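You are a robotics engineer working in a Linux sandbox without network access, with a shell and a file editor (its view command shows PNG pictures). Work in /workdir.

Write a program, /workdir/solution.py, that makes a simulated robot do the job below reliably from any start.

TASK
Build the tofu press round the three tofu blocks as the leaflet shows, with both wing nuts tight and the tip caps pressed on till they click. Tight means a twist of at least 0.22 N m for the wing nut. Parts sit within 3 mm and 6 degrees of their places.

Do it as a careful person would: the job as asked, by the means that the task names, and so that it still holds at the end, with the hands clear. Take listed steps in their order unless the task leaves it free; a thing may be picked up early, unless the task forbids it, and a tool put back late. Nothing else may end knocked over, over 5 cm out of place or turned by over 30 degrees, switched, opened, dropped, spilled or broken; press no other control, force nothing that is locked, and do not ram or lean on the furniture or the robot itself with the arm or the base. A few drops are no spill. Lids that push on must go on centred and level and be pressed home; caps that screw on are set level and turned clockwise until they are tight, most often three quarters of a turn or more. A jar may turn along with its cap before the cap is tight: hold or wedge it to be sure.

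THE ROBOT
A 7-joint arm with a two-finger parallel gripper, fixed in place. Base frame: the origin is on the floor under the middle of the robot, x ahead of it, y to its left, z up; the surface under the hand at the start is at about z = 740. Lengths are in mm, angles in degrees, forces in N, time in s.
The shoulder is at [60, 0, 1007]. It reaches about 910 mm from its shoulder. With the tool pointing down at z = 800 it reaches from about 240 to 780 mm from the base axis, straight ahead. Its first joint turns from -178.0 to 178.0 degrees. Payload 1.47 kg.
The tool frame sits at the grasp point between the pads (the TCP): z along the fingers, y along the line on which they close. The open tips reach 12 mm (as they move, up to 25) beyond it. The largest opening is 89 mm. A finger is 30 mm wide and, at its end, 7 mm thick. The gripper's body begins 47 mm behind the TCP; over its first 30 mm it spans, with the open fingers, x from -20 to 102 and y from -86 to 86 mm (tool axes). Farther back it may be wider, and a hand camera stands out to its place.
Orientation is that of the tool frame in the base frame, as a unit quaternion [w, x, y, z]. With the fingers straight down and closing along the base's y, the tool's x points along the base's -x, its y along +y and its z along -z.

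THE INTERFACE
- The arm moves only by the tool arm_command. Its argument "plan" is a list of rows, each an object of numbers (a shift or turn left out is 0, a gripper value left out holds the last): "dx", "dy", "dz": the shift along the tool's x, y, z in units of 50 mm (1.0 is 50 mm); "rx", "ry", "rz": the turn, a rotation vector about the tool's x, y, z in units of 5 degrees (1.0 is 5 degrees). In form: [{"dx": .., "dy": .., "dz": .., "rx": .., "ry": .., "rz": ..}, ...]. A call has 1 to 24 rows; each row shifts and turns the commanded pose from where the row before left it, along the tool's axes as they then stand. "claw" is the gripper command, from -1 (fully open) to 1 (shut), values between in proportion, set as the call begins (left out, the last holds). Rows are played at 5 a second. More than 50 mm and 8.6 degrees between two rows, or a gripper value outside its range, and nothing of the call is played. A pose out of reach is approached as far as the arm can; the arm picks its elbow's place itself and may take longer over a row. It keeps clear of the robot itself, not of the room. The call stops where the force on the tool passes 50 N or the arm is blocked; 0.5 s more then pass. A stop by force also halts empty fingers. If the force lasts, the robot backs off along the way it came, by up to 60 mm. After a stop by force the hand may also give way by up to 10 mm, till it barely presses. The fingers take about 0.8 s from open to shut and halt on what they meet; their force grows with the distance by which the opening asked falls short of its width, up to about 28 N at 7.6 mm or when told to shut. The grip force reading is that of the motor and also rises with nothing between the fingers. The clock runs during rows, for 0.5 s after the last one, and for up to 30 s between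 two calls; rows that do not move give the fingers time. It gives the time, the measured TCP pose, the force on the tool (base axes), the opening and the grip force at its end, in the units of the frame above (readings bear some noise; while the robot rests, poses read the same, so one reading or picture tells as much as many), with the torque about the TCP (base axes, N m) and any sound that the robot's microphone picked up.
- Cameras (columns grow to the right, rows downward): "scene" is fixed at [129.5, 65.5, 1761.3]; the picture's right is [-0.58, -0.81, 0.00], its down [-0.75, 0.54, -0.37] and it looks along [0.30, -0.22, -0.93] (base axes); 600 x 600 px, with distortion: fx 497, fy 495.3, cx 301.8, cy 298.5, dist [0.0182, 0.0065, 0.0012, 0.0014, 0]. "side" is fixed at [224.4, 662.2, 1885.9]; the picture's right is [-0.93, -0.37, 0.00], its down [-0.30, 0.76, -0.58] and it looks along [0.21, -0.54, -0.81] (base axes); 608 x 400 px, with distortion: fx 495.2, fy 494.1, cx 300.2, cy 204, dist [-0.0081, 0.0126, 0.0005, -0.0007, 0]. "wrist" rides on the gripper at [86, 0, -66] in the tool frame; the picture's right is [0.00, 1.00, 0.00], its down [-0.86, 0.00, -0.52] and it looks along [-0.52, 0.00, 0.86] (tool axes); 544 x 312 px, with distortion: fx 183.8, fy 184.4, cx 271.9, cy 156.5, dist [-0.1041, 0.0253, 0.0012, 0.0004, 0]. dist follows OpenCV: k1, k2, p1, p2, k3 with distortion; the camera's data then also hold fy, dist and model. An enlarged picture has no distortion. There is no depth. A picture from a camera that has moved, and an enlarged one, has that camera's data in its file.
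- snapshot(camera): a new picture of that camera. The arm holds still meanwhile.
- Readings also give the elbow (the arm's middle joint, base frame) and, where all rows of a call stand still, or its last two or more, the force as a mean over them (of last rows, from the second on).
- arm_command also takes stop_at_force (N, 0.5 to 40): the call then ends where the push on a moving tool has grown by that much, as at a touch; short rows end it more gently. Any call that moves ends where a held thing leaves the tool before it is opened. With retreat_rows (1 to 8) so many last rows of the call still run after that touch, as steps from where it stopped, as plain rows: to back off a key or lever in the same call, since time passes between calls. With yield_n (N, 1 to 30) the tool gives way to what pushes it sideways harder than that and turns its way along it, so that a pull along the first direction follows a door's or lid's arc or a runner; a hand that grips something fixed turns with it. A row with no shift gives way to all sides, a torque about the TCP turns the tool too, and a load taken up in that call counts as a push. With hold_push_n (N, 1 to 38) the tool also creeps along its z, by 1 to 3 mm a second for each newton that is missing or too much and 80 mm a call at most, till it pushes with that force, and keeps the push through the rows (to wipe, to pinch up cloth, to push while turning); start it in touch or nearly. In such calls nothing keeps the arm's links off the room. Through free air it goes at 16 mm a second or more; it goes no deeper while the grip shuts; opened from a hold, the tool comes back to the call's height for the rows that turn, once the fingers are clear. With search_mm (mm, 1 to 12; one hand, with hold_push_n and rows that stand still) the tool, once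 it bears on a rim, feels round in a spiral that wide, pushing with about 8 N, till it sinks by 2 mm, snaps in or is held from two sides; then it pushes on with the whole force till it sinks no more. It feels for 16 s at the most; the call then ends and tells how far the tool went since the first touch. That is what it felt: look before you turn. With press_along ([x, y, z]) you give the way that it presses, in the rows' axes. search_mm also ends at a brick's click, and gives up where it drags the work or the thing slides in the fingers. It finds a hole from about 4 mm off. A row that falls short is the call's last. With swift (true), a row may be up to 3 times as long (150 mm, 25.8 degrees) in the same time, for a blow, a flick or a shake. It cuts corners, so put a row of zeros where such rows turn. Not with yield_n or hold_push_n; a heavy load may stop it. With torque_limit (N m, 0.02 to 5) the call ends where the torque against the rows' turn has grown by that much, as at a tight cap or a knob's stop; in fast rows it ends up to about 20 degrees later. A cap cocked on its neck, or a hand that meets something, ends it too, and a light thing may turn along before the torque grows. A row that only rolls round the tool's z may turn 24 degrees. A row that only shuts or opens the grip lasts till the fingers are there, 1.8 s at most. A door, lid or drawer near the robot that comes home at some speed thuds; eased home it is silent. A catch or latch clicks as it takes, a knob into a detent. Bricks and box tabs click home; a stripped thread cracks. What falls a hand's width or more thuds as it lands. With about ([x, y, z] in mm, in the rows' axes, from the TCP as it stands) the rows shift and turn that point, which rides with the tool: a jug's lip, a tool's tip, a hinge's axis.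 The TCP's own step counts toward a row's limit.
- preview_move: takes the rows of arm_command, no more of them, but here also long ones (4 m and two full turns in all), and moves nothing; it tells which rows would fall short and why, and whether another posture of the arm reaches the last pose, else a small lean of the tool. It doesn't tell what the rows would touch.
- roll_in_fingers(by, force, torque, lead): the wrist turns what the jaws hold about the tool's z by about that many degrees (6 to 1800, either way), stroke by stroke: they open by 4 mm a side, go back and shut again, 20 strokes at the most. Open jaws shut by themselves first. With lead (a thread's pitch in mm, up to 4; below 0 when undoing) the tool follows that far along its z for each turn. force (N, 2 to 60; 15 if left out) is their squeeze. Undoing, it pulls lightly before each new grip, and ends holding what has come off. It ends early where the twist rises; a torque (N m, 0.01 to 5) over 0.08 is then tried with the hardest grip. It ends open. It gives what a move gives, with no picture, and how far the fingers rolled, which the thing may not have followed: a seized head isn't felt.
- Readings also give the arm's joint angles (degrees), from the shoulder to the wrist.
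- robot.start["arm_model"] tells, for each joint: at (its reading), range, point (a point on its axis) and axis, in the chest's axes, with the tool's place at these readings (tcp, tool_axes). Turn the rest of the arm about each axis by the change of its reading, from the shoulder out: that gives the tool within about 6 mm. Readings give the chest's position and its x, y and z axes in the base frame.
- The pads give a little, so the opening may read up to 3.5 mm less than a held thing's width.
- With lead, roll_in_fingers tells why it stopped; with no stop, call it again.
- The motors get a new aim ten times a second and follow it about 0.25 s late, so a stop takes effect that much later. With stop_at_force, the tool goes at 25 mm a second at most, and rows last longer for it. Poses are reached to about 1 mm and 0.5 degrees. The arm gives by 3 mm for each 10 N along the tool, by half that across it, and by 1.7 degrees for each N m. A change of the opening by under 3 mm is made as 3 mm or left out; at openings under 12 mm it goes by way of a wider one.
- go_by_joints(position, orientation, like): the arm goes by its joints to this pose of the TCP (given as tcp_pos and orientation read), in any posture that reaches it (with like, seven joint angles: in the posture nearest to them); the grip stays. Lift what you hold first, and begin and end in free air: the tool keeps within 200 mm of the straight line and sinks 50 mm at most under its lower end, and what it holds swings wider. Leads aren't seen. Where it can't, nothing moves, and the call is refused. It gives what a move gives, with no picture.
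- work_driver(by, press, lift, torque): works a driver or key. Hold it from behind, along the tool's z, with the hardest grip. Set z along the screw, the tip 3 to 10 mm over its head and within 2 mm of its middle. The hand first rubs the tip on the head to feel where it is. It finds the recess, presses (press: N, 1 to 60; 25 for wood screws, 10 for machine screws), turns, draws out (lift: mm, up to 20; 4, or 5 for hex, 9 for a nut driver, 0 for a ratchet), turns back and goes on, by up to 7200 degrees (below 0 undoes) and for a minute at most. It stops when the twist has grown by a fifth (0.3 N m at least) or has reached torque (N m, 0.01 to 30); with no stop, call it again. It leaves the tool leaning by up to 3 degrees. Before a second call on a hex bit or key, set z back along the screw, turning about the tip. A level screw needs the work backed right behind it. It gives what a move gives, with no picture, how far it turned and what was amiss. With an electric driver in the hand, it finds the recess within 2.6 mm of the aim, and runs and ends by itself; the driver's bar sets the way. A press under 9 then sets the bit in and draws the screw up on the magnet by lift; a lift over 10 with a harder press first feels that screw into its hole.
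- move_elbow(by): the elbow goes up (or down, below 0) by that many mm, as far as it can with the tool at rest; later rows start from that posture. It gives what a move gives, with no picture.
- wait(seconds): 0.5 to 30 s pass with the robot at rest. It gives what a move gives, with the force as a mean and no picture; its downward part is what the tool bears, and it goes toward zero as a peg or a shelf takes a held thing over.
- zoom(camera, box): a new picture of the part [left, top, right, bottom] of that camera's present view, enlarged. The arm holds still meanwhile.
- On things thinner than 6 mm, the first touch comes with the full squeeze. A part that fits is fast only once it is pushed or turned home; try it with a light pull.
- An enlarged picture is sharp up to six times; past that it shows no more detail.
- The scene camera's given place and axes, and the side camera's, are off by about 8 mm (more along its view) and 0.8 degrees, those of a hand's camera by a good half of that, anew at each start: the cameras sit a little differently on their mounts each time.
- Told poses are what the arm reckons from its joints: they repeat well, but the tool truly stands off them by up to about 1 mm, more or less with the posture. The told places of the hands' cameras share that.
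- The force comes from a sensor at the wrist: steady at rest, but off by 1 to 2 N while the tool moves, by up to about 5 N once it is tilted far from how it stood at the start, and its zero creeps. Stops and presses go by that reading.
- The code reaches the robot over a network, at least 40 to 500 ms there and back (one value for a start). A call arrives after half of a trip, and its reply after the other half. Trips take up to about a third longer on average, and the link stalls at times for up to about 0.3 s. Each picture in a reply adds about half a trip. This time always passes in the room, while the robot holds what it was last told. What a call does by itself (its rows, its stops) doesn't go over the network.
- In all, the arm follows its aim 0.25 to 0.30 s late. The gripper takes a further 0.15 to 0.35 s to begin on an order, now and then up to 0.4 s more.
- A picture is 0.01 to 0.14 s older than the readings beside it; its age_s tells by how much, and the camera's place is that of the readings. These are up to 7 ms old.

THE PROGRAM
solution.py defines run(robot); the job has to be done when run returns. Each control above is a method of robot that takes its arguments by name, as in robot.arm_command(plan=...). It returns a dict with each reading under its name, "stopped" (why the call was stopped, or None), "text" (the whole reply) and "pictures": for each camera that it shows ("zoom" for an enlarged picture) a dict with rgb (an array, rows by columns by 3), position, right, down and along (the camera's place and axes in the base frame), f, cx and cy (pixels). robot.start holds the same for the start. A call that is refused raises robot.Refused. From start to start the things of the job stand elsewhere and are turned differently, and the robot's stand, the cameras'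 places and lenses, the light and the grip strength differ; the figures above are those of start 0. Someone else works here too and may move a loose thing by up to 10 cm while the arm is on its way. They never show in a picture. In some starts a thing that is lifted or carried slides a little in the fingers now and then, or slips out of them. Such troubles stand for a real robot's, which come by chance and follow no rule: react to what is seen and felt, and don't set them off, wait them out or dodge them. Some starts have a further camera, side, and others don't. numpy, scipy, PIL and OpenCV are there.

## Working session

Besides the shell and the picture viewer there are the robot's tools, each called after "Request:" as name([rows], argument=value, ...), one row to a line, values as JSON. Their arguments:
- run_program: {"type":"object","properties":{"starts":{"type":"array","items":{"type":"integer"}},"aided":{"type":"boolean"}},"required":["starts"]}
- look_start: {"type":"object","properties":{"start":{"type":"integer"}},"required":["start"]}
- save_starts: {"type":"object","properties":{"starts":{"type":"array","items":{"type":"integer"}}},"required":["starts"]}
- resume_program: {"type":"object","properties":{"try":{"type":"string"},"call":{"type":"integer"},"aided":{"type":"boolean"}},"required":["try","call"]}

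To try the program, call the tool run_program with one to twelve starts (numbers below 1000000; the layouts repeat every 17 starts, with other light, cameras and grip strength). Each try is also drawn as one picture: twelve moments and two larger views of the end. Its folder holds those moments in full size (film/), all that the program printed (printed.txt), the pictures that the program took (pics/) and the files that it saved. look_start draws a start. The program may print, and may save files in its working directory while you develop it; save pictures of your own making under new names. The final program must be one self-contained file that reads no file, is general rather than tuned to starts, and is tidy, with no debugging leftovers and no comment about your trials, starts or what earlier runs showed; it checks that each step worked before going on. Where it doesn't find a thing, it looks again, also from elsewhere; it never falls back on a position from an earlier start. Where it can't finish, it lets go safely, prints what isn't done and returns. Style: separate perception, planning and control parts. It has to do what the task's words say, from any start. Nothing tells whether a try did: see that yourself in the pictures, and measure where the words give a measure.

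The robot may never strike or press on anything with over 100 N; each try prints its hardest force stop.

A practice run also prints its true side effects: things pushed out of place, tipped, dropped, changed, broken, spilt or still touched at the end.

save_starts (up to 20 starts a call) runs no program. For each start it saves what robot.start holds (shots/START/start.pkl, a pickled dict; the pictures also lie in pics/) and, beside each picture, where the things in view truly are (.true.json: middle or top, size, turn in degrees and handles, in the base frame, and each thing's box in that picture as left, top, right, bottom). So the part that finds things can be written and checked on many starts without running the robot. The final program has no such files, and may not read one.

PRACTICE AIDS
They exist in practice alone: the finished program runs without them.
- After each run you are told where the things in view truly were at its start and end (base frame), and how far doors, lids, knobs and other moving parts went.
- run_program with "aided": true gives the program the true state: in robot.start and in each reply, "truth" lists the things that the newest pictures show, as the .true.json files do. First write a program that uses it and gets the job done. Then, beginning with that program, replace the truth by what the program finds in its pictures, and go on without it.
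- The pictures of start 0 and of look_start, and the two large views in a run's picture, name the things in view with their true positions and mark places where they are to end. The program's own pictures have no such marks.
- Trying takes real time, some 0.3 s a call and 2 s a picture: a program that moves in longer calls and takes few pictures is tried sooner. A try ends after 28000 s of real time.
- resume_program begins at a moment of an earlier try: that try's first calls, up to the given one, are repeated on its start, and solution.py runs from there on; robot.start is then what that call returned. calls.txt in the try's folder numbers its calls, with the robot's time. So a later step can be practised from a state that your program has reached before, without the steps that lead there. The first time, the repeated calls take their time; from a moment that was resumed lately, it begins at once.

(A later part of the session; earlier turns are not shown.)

```bash
cd /workdir && cat src/d_detect.py && cat src/f_grasp.py
```

```text
from c_fit import *  # BUILD-DROP

# ======================================================================================
# Perception: finding things
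# ======================================================================================

FAIR, GOOD, SURE = 0.23, 0.36, 0.48

# Ranges of redness, yellowness and brightness, and how much a colour stands out from what lies round it.
COLOURS = {
    "mat": ((-0.08, -0.08, -0.55), (0.06, 0.06, 0.7), 0.6),
    "paper": ((0.07, 0.07, -0.8), (0.27, 0.27, 1.2), 0.2),
    "slate": ((-0.02, -0.1, -1.6), (0.16, 0.14, -0.5), 0.3),
    "steel": ((0.08, 0.03, -0.8), (0.22, 0.22, 1.2), 0.4),
    "white": ((0.09, 0.08, -0.15), (0.22, 0.22, 1.2), 0.6),
    "cream": ((0.13, 0.2, -1.1), (0.33, 0.44, 0.9), 0.6),
    "wood": ((0.32, 0.38, -1.7), (0.75, 1.0, 0.7), 0.1),
    "dark wood": ((0.27, 0.08, -2.3), (0.85, 0.65, -0.5), 0.2),
    "brass": ((0.15, 0.8, -2.0), (0.8, 3.5, 1.2), 0.5),
    "black": ((-0.1, -0.15, -4.0), (0.24, 0.18, -0.85), 0.6),
}


def likeness(view, pixels, colour):
    """How much the picture has a colour at these pixels, from 0 to 1."""
    low, high, _ = COLOURS[colour]
    values = view.colours(pixels)
    beyond = np.maximum(np.maximum(low - values, values - high), 0) / (0.05 + 0.1 * np.abs(values) + [0, 0, 0.15])
    return np.exp(-(beyond ** 2).sum(-1))


def mat_tint(views, points):
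    """The colour of the pale blue mats, which is the reference for all others."""
    values = np.vstack([view.colours(view.project(points[view.shows(points)])[0]) + view.tint for view in views])
    values = values[values[:, 2] > np.median(values[:, 2])]
    warmth = values[:, 0] + values[:, 1]
    return np.median(values[warmth < np.percentile(warmth, 2) + 0.12], 0)


def edge_maps(view, pixels):
    """How clear an edge is in each of 8 directions, shrunk so that so many pixels become two."""
    shrink = 2.0 ** (-max(0, round(2 * np.log2(pixels / 2))) / 2)
    if shrink not in view.cache:
        tone = view.tone
        if shrink < 1:
            tone = cv2.resize(cv2.GaussianBlur(tone, (0, 0), 0.6 / shrink), None, fx=shrink, fy=shrink)
        across, down = (cv2.Sobel(tone, -1, *order) / 8 for order in ((1, 0), (0, 1)))
        xx, xy, yy = (np.einsum("ijk,ijk->ij", a, b) / 3 for a, b in ((across, across), (across, down), (down, down)))
        angles = (np.pi * np.arange(8) / 8).astype(np.float32)
        slopes = [np.sqrt(np.abs(c * c * xx + 2 * c * s * xy + s * s * yy)) for c, s in zip(np.cos(angles), np.sin(angles))]
        clear = (np.maximum(slopes[i] - slopes[i - 4] - 0.8, 0) for i in range(8))
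        maps = view.cache[shrink] = np.array([np.uint8(255 * c / (c + EdgeMatch.HALF_CONTRAST)) for c in clear])
        maps[:, [0, -1]] = maps[:, :, [0, -1]] = 0
    return view.cache[shrink], shrink


def edge_scores(shape, views, positions, rotation, step):
    """How well the edges of a shape, turned so, are borne out at each of some nearby positions."""
    middle = pose(positions.mean(0), rotation)
    total = np.zeros(len(positions))
    for view in views:
        camera = view.camera
        points, tangents, _, weights, _ = shape.seen_from(apply(inverse(middle), camera[:3, 3]))
        pick = np.searchsorted(np.cumsum(weights), weights.sum() * (np.arange(90) + 0.5) / 90)
        points, tangents = points[pick] @ rotation.T, tangents[pick] @ rotation.T
        pixels, depth = view.project(middle[:3, 3] + points)
        along = view.project(middle[:3, 3] + points + 0.1 * tangents)[0] - pixels
        directions = np.round(np.arctan2(-along[:, 0], along[:, 1]) * 8 / np.pi).astype(int) % 8
        maps, shrink = edge_maps(view, step * view.focal / depth.mean())
        lens = np.array([[view.focal, 0, view.centre[0] + 0.5], [0, view.focal, view.centre[1] + 0.5], [0, 0, 1 / shrink]])
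        lens = lens @ camera[:3, :3].T
        u, v, w = np.float32(lens @ (positions - camera[:3, 3]).T)[:, :, None] + np.float32(lens @ points.T)[:, None]
        rows, columns = maps.shape[1:]
        index = np.clip(v / w, 0, rows - 1).astype(int) * columns + np.clip(u / w, 0, columns - 1).astype(int)
        total += maps.ravel()[index + directions * rows * columns].mean(1)
    return total / (255 * len(views))


def resting_rotations(kind, up, grain):
    """The rotations that have a direction of the part upward, in steps that suit its size."""
    level = abs(up[2]) == 1
    period = 180 if level or (kind.reversible and max(up) == 1) else 360
    count = 1 if level and kind.round else int(np.ceil(np.radians(period) * kind.radius / grain / 1.3))
    return [turn(Z, period * i / count) @ turn_between(up, Z) for i in range(count)]


def all_ups(kind):
    """Directions in a part that are spread over all sides, without those that are alike."""
    ups = list(kind.rests)
    for tilt, bearing in grid(range(0, 181, 5), range(0, 180, 180 if kind.round else 5)):
        up = leaning(bearing, tilt)
        if (kind.ups(up) @ np.transpose(ups)).max() < np.cos(np.radians(12)):
            ups.append(up)
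    return ups


def has_colour(kind, views, positions, rotation):
    """At which positions the views agree that something has the part's colour."""
    core = 0.8 * (kind.shape.corners @ rotation[:2].T).max(0).min()
    ring = np.array([core * turn(Z, a)[:, 0] for a in range(0, 360, 45)] + [0 * Z])
    shown = np.array([view.shows(positions) for view in views])
    agreeing = np.zeros(len(positions))
    for view, seen in zip(views, shown):
        agreeing[seen] += likeness(view, view.project(positions[seen, None] + ring)[0], kind.colour).mean(1) > 0.25
    return (agreeing >= min(2, len(views))) & (agreeing >= 0.6 * shown.sum(0))


def judged(kind, frame, views, reaches, prior=None, play=0.1):
    """The fit of a part that starts at a pose, with its colour and the gaps in its outline taken into account."""
    fit = fit_shape(kind.shape, frame, views, reaches, prior, play)
    colours, closed = [], []
    for view, match in zip(views, fit.matches):
        step = (match.normals * np.maximum(1.6 / match.scale, 2.2)[:, None])[match.outline]
        inside, outside = (likeness(view, match.pixels[match.outline] + side * step, kind.colour) for side in (-1, 1))
        colours += list((0.25 + 0.75 * inside) * (1 - COLOURS[kind.colour][2] * outside))
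        closed += list(np.minimum(match.support[match.outline] / 0.2, 1))
    shown = min(1.0, np.mean(sorted(match.share for match in fit.matches)[-2:]) / 0.7)
    fit.frame, fit.looks = kind.righted(fit.frame), float(shown * np.sqrt(np.mean(colours or 0)) * np.mean(closed or 0))
    return fit


def guesses(kind, views, spots, ups, grain):
    """Rough poses of a part that rests on one of the spots, the likeliest first."""
    found, coloured = [], {}
    for up in ups:
        rotations = resting_rotations(kind, up, grain)
        height = kind.below(rotations[0])
        if round(height / 3) not in coloured:
            coloured[round(height / 3)] = spots[has_colour(kind, views, spots + height * Z, rotations[0])]
        positions = coloured[round(height / 3)] + height * Z
        cells = np.unique(np.floor(positions[:, :2] / 130), axis=0, return_inverse=True)[1].ravel()
        for near in (positions[cells == cell] for cell in np.unique(cells)):
            seeing = sorted(views, key=lambda view: -round(view.shows(near).mean(), 1))
            seeing = seeing[:2] + [view for view in seeing[2:4] if view.shows(near).mean() > 0.8]
            for rotation in rotations:
                scores = edge_scores(kind.shape, seeing, near, rotation, grain)
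                for _ in range(3):
                    best = scores.argmax()
                    found.append((scores[best], pose(near[best], rotation)))
                    scores[np.linalg.norm(near - near[best], axis=1) < 3 * grain] = 0
    return [frame for score, frame in sorted(found, key=lambda item: -item[0]) if score > 0.1]


def merit(kind, fit, floor):
    """A fit's score, or 0 if the part would reach below the floor."""
    return fit.score * (fit.frame[2, 3] - kind.below(fit.frame) > floor)


def cap_right_way_round(frame, views):
    """A cap's pose with its ends told apart: the closed end is evenly bright and the bore is not."""
    facing = [unit(view.camera[:3, 3] - frame[:3, 3]) @ frame[:3, 2] for view in views]
    best = int(np.argmax([abs(f) * view.shows(frame[None, :3, 3])[0] for f, view in zip(facing, views)]))
    disc = np.array([[turn(Z, a) @ [r, 0, 8 * np.sign(facing[best])] for r in (2.5, 3, 3.5)] for a in range(0, 360, 15)])
    sectors = views[best].colours(views[best].project(apply(frame, disc))[0])[..., 2].reshape(8, -1).mean(1)
    return frame if (np.ptp(sectors) < 0.22) == (facing[best] > 0) else frame @ pose(rotation=turn(Y, 180))


def polished(kind, frame, views, floor, play=0.1):
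    """The best fit near a pose. Tilted starts get it out of false matches; lying flat is favoured."""
    value = functools.partial(merit, kind, floor=floor - 3 - 10 * play)
    best = judged(kind, frame, views, (2.5, 1.5, 1, 0.6), play=play)
    turns = [turn(axis, angle) for axis in (X, Y) for angle in (-15, 15)]
    for _ in range(3 if kind.places else 0):
        other = max((judged(kind, best.frame @ pose(rotation=rotation), views, (3, 2, 1.5, 1, 0.6), play=play)
                     for rotation in turns), key=value)
        if value(other) < value(best) + 0.005:
            break
        best = other
    frame = cap_right_way_round(best.frame, views) if kind is CAP else best.frame
    best = judged(kind, frame, views, (0.8, 0.5, 0.3), play=play)
    level = kind.levelled(best.frame)
    flat = judged(kind, level, views, (2.5, 1.5, 1, 0.6, 0.4, 0.3), (level, stiffness(10, (0.03, 0.03, 15))), play)
    best = flat if value(flat) > 0.94 * value(best) else best
    best.looks *= value(best) > 0
    return best


def find(kind, views, spots, count=1, known=(), play=0.15, least=GOOD, ups=None, grain=None):
    """Good fits of up to so many parts that rest on the spots, apart from the known things."""
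    ups, grain = ups or kind.rests + kind.leans, grain or kind.grain
    frames, fits, floor = guesses(kind, views, spots, ups, grain)[:900], [], spots[:, 2].min()

    def is_free(frame):
        things = list(known) + [(kind.shape, fit.frame) for fit in fits]
        return not any(overlap(kind.shape, frame, shape, place) for shape, place in things)

    for _ in range(count + 7):
        frames = list(itertools.dropwhile(lambda frame: not is_free(frame), frames))
        if not frames or sum(fit.score > SURE for fit in fits) >= count:
            break
        group, rest = [], []
        for frame in frames:
            if np.linalg.norm(frame[:3, 3] - frames[0][:3, 3]) > 5 * grain:
                rest.append(frame)
            elif len(group) < 8 and all(kind.mismatch(frame, other) > 1.4 * grain for other in group):
                group.append(frame)
        frames, reaches = rest, grain * np.array([0.8, 0.6, 0.4, 0.25])
        rough = max((judged(kind, frame, views, reaches, (frame, stiffness(grain + 5 * play, 15)), play)
                     for frame in group), key=lambda fit: merit(kind, fit, floor - 4 - 10 * play))
        fit = polished(kind, rough.frame, views, floor, play) if rough.score > least / 3 else rough
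        if fit.score > least and is_free(fit.frame):
            fits.append(fit)
    return sorted(fits, key=lambda fit: -fit.score)[:count]


def overlap(shape, frame, other, place):
    """Whether two things would stand in one another."""
    between = inverse(place) @ frame
    return any(b.touches(apply(into, np.vstack([a.skin, a.cores])), -3.0)
               for a, b, into in ((shape, other, between), (other, shape, inverse(between))))


def calibrate(views, frame):
    """Finds the base and the camera's true mount together, from views of the base from all sides."""
    steps = grid(np.arange(-20, 21, 2), np.arange(-20, 21, 2), np.arange(-36, 37, 4))
    singles = []
    for view in views:
        positions = frame[:3, 3] + steps @ turn_between(Z, view.camera[:3, 3] - frame[:3, 3]).T
        rotations = [turn(Z, angle) @ frame[:3, :3] for angle in np.arange(-3, 3.1, 1)]
        scores = np.array([edge_scores(BASE.shape, [view], positions, rotation, 2.2) for rotation in rotations])
        i, j = np.unravel_index(scores.argmax(), scores.shape)
        start = pose(positions[j], rotations[i])
        singles.append(fit_shape(BASE.shape, start, [view], (2, 1.5, 1, 0.6), (start, stiffness(10, 2))).frame)
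    mount = views[0].mount
    looks = [inverse(view.camera) @ single for view, single in zip(views, singles)]
    for reach in (None, None, None, 1.0, 0.7, 0.5, 0.4, 0.4):
        matrix, pull = np.diag([0, 0, 0, 1e8, 1e8, 0, 0, 0, 0, 0, 0, 0]) + 1e-3 * np.eye(12), np.zeros(12)
        pull[3:5] = 1e8 * np.cross(frame[:3, 2], Z)[:2]
        for view, look in zip(views, looks):
            match = EdgeMatch(BASE.shape, frame, view, reach or 1)
            offsets, trust = match.offsets, match.trust(reach / 2) if reach else match.weight
            if reach is None:
                seen = view.project(apply(view.camera @ look @ inverse(frame), match.points))[0]
                offsets = ((seen - match.pixels) * match.normals).sum(1) * match.scale
            rows = np.hstack([match.jacobian(frame[:3, 3]),
                              -match.jacobian(view.camera[:3, 3]) @ np.kron(np.eye(2), view.tool[:3, :3])])
            matrix += (rows.T * trust) @ rows
            pull += (rows.T * trust) @ offsets
        step = np.linalg.solve(matrix, pull)
        frame, mount = nudged(frame, step), nudged(mount, step[6:])
        for view in views:
            view.mount = mount
    return fit_shape(BASE.shape, frame, views, ()), mount


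def fit_in_hand(kind, load, view, proof):
    """The pose of a held part in the tool frame: as expected, unless another pose fits better by so much."""
    tool, shape = view.tool, kind.shape
    if kind is TOFU:
        shape = tofu_shape(np.where(np.abs(load[1, :3]) > 0.9, view.opening + 0.5, TOFU_SIZE))

    def fit_from(start, reaches, shift, tilt):
        return fit_shape(shape, tool @ start, [view], reaches, (tool @ start, stiffness(shift, tilt, tool[:3, :3])))

    def slid_from(x, z, pitch):
        pivot = pose((0, 0, tip_depth(view.opening) - 5))
        start = pivot @ pose((x, 0, z), turn(Y, pitch)) @ inverse(pivot) @ load
        return fit_from(start, (3, 2.5, 2, 1.5, 1, 0.6, 0.4), (2, 0.3, 2), (0.1, 5, 0.1 + 2 * kind.on_post))

    kept = fit_from(load, (1.2, 0.8, 0.5, 0.4), (0.1, 0.3, 0.01), (0.03, 0.1, 0.05 + 2 * kind.on_post))
    slid = max((slid_from(0, z, 0) for z in (0, 4)), key=lambda fit: fit.edges)
    if max(kept.edges, slid.edges) < SURE:
        slid = max((slid_from(*start) for start in grid((-6, 0, 6), (0, 5, 10), (-20, -8, 0, 8, 20))), key=lambda fit: fit.edges)
    best = slid if slid.edges > kept.edges + proof else kept
    return Fit(inverse(tool) @ best.frame, best.edges)
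from e_plan import *  # BUILD-DROP

# ======================================================================================
# Planning: how to take a part so that it can be built in, or at least be put down better
# ======================================================================================

SPREADS, RELEASE, LIFT = (14.0, 7.0), 9.0, 25.0
FORK, FORK_PLAY = 12.5, 15.0


@dataclass(eq=False)
class Grasp:
    """A part's pose in the tool frame, the width between the fingers, and how poor the hold is."""

    load: np.ndarray
    width: float
    cost: float = 0.0

    def standoff(self, kind):
        """How far the tool has to back off till the part is out from between the fingers."""
        points = apply(self.load, kind.shape.skin)
        return tip_depth(self.width) + 10 - points[np.abs(points[:, 0]) < PAD_HALF_WIDTH + 4, 2].min(initial=15)


@functools.lru_cache(maxsize=None)
def grasps_of(kind):
    """All grasps that put enough of the pads on a part."""
    found = []
    for rank, hold in enumerate(kind.holds):
        options, sides = [], (1, -1) if hold.axis is Z and not kind.reversible else (1,)
        for side, quarter, pitch in itertools.product(sides, range(4), (0, 5, 10, 15, 20, 30, 45, 60, 70, 75, 80, 85)):
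            approach = turn(hold.axis, 90 * quarter + pitch) @ np.roll(hold.axis, 1)
            axes = np.column_stack([side * np.cross(hold.axis, approach), side * hold.axis, approach])
            face = hold.face @ axes
            for aside, depth in itertools.product({s * o for o in hold.offsets for s in (-1, 1)}, hold.depths):
                strip = face[np.abs(face[:, 0] - aside) < PAD_HALF_WIDTH - 2]
                if len(strip):
                    tip = strip[:, 2].min() + depth
                    patch = strip[(strip[:, 2] < tip) & (strip[:, 2] > tip - PAD_LENGTH)]
                    options.append((patch, depth, pose((-aside, -face[0, 1], tip_depth(hold.width) - tip), axes.T)))
        most = max(len(option[0]) for option in options)
        for patch, depth, load in options:
            if len(patch) >= min(0.35 * most, 30) and not gripper_shape(hold.width + 4).touches(apply(load, kind.shape.skin), 1):
                cost = 2 * rank + 2 * (1 - len(patch) / most) + 8 / depth + abs(patch[:, 0].mean()) / 25
                found.append(Grasp(load, hold.width, cost + abs(patch[:, 0].mean() + load[0, 3]) / 8))
    return found


@functools.lru_cache(maxsize=None)
def stands_of(kind, rank):
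    """For each way in which a part can lie in one of its rests: its rotation, its height and its foot's bounds."""
    stands = []
    for level in (turn_between(up, Z) for up in kind.ups(kind.rests[rank])):
        corners = kind.shape.corners @ level.T
        foot = corners[corners[:, 2] < corners[:, 2].min() + 1, :2]
        stands.append((level, kind.below(level), np.maximum([-foot.min(0), foot.max(0)], 1)))
    return stands


@functools.lru_cache(maxsize=None)
def release_of(kind, grasp, rank):
    """The pose over a level face from which a held part settles most surely into one of its rests, and a cost.

    To keep the hand off the ground, the part may be let go tilted, short of tipping, or a little above it.
    """
    best, hand = (None, np.inf), apply(inverse(grasp.load), np.vstack([gripper_shape(grasp.width).corners, -185 * Z]))
    for level, height, foot in stands_of(kind, rank):
        closing, approach = grasp.load[1:3, :3] @ level.T
        axis = unit(np.cross(Z, approach)) if approach[2] > -0.999 else closing
        barrier = np.hypot(height, foot.min(0).max() if kind.on_post else foot.min()) - height
        for share in (0, 0.15, 0.3, -0.3, 0.5, -0.5, 0.7, 0.88) if approach[2] < 0.6 else ():
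            toward = np.cross(axis, Z)[:2] * np.copysign(1, share)
            tipping = np.arctan2((np.where(toward > 0, foot[1], foot[0]) / (np.abs(toward) + 1e-6)).min(), height)
            rotation = turn(axis, share * np.degrees(tipping)) @ level
            under = -hand @ rotation[2]
            middle = max(kind.below(rotation), under[:-1].max() + 1.5, under[-1] + Relief.WRIST_RADIUS + 12)
            risk, tilt = (middle - height) / barrier, angle_between(rotation @ grasp.load[2, :3], -Z)
            if risk < 2.5 and middle < kind.below(rotation) + 4 and tilt / 12 + risk + 4 * share ** 2 < best[1]:
                best = pose(middle * Z, rotation), tilt / 12 + risk + 4 * share ** 2
    return best


def alike(kind, frame, spins):
    """The poses that are as good as the given one."""
    return frame @ _turns_alike(kind, spins)


@functools.lru_cache(maxsize=None)
def _turns_alike(kind, spins):
    return np.array([twin @ pose(rotation=turn(Z, a)) for twin in kind.twins() for a in range(0, 180, 15 if spins else 180)])


class GraspPlanner:
    """Plans the handling of one part in the world as it stands."""

    def __init__(self, world, part, margin=1.0):
        self.world, self.part, self.kind = world, part, part.kind
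        self.relief = Relief(world, margin, part)

    def _costs(self, tools, width):
        """For each tool pose, a cost for leaning and for a twisted wrist; infinite where it is clearly out."""
        tilt = np.degrees(np.arccos(np.clip(-tools[:, 2, 2], -1, 1)))
        outward = self.world.kinematics.outward(tools[:, :3, 3])
        twist = np.arccos(np.clip((outward * unit(np.cross(Z, tools[:, :3, 1]))).sum(1), -1, 1))
        possible = (tilt < 92) & self.world.kinematics.may_reach(tools)
        possible[possible] = self.relief.clears(tools[possible], gripper_shape(width).corners)
        return np.where(possible, tilt / 15 + (twist / 2.2) ** 4 / 3, np.inf)

    def has_room(self, tool, width, opening):
        """Whether the hand can come to a pose along its fingers and work them there."""
        steps = ((0, width), (0, opening), (10, opening), (22, opening), (35, opening))
        return all(self.relief.clears(tool @ pose(-back * Z), gripper_shape(at).hull) for back, at in steps)

    def _reaches(self, tool, rise):
        return all(self.relief.reaches(at) for at in (shifted(tool, rise * Z), tool, tool @ pose(-35 * Z)))

    def _put(self, grasp, frames, rise):
        """The best of some poses at which the held part can be set down, or None."""
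        tools = np.reshape(frames, (-1, 4, 4)) @ inverse(grasp.load)
        roomy = (i for i in by_cost(self._costs(tools, grasp.width))
                 if self.has_room(tools[i], grasp.width, grasp.width + RELEASE))
        return next((frames[i] for i in itertools.islice(roomy, 12) if self._reaches(tools[i], rise)), None)

    def insertion(self, grasp, place):
        """The pose at which the held part goes into its place in the press, or None."""
        kind, goal = self.kind, self.world.base @ place
        frames = (self._put(grasp, alike(kind, shifted(goal, height * Z), kind.on_post), kind.entry + 4 - height)
                  for height in kind.slides)
        return next((frame for frame in frames if frame is not None), None)

    def _spots(self):
        """A few roomy spots on the mats, in easy reach."""
        world, radius = self.world, self.kind.radius
        room = MAT.shape.bounds[1] - min(radius, 60) - 3
        spots = np.vstack([apply(frame, grid(spaced(-room[0], room[0], 15), spaced(-room[1], room[1], 15), [5]))
                           for _, frame in world.mats])
        clearance = np.min([shape.distance(apply(inverse(frame), spots + 5 * Z))
                            for shape, frame in world.things(self.part) + world.fixtures], 0)
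        reach = np.linalg.norm((spots - world.kinematics.shoulder)[:, :2], axis=1)
        chosen = []
        for i in np.argsort(0.1 * np.abs(reach - 540) - np.minimum(clearance, 75)):
            if clearance[i] > min(radius, 40) and all(np.linalg.norm(spots[i] - other) > 70 for other in chosen):
                chosen.append(spots[i])
        return chosen[:6]

    def staging(self, grasp, rank):
        """A pose on a free spot from which the held part settles into one of its rests, or None."""
        frame = release_of(self.kind, grasp, rank)[0]
        if frame is None:
            return None
        return self._put(grasp, [pose(spot, turn(Z, yaw)) @ frame for spot in self._spots for yaw in range(0, 360, 30)], LIFT)

    def _approaches(self, skews):
        """The tool poses for all grasps, each also askew by pairs of angles; their grasps' indices and costs."""
        grasps, found = grasps_of(self.kind), []
        holds, widths = np.array([inverse(grasp.load) for grasp in grasps]), np.array([grasp.width for grasp in grasps])
        starts = alike(self.kind, self.kind.squared(self.part.frame), self.kind.round)
        for start, width, (tip, spin) in itertools.product(starts, np.unique(widths), skews):
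            chosen = np.flatnonzero(widths == width)
            tools = start @ holds[chosen]
            pivots = tools[:, :3, 3] + 18 * tools[:, :3, 2]
            tools[:, :3, :3] = turn(Z, spin) @ turn(np.cross(Z, tools[0, :3, 1]), tip) @ tools[:, :3, :3]
            tools[:, :3, 3] = pivots - 18 * tools[:, :3, 2]
            costs = self._costs(tools, width) + [grasps[i].cost for i in chosen] + abs(tip) / 3 + abs(spin) / 6
            for tried in self.world.grasps_tried:
                askew = 2 - tools[:, :3, 2] @ tried[:3, 2] - np.abs(tools[:, :3, 1] @ tried[:3, 1])
                costs += 1.5 * np.exp(-((tools[:, :3, 3] - tried[:3, 3]) ** 2).sum(1) / 150 - askew / 0.05)
            found.append([values[np.isfinite(costs)] for values in (tools, chosen, costs)])
        return [np.concatenate(values) for values in zip(*found)]

    def _search(self, approaches, spread, rank, place):
        """The best approach whose grasp lets the part be set down in a rest or, with no rank given, be built in."""
        kind, grasps, (tools, chosen, costs) = self.kind, grasps_of(self.kind), approaches
        if rank is None:
            put, axes = functools.partial(self.insertion, place=place), np.array([grasp.load[:3, :3] for grasp in grasps])
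            tilt = np.degrees(np.arccos(np.clip(-axes[:, 2] @ kind.ups(Z).T, -1, 1))).min(1)
            costs = costs + np.where((tilt < 92) & (np.abs(axes[:, 1, 2]) < 0.3), tilt / 12, np.inf)[chosen]
        else:
            put = functools.partial(self.staging, rank=rank)
            costs = costs + np.array([release_of(kind, grasp, rank)[1] for grasp in grasps])[chosen]
        put, tries = functools.lru_cache(maxsize=None)(put), 0
        for i in by_cost(costs)[:4000]:
            tool, grasp = tools[i], grasps[chosen[i]]
            points = apply(inverse(tool) @ self.part.frame, kind.shape.skin)
            between = (np.abs(points[:, 0]) < PAD_HALF_WIDTH + 2) & (points[:, 2] < tip_depth(grasp.width) + 1)
            opening = min(WIDEST, 2 * np.abs(points[between, 1]).max(initial=grasp.width / 2) + spread)
            if self.has_room(tool, grasp.width, opening + 2) and put(grasp) is not None:
                if self._reaches(tool, LIFT):
                    return tool, grasp, opening
                tries += 1
                if tries > 200:
                    break
        return None

    def pick(self, place):
        """A tool pose, grasp and opening with which the part can be built in, or else be set down more handily.

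        Where the fingers can't come square to it, they may tip or spin it a little as they close.
        """
        kind = self.kind
        ranks = [None, *range(kind.resting(self.part.frame) + 1)]
        angles = [side * angle for angle in (8, 14, 20, 25) for side in (-1, 1)]
        for skews in ([(0, 0)], [(angle, 0) for angle in angles] + [(0, angle) for angle in angles if kind.radius < 40]):
            approaches = self._approaches(skews)
            for rank, spread in itertools.product(ranks, SPREADS):
                plan = self._search(approaches, spread, rank, place)
                if plan:
                    return plan
        return None

    def wrench(self):
        """A tool pose with the fingers as a fork over the wings of a nut, and how far it can turn clockwise from there."""
        frame = self.part.frame
        position = frame[:3, 3] + (tip_depth(FORK) + 4.5) * Z
        bearing = heading(self.world.kinematics.outward(position))
        for last in bearing - np.array([100, 130, 70, 160, 40]):
            angle = (heading(frame[:3, 0]) - last - 20) % 180 + 20
            tools = [pose(position, pointing_down(yaw)) for yaw in np.linspace(last, last + 200, 13)]
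            if all(self.relief.clears(tool, gripper_shape(FORK).corners) for tool in tools) and all(map(self.relief.reaches, tools[::6])):
                return pose(position, pointing_down(last + angle)), angle
        return None

    def push(self):
        """A tool pose that has the shut fingers' tips on top of the part, or None."""
        frame = self.part.frame
        top = frame[:3, 3] + (self.kind.shape.bounds[1, 2] + tip_depth(0)) * Z
        tools = np.array([pose(top, pointing_down(heading(self.world.base[:3, 0]) + yaw)) for yaw in range(0, 360, 30)])
        return next((tools[i] for i in by_cost(self._costs(tools, 0))
                     if self.has_room(tools[i], 0, 0) and self._reaches(tools[i], LIFT)), None)


def by_cost(costs):
    """The indices of the finite costs, the least first."""
    return np.argsort(costs, kind="stable")[:np.isfinite(costs).sum()]
```

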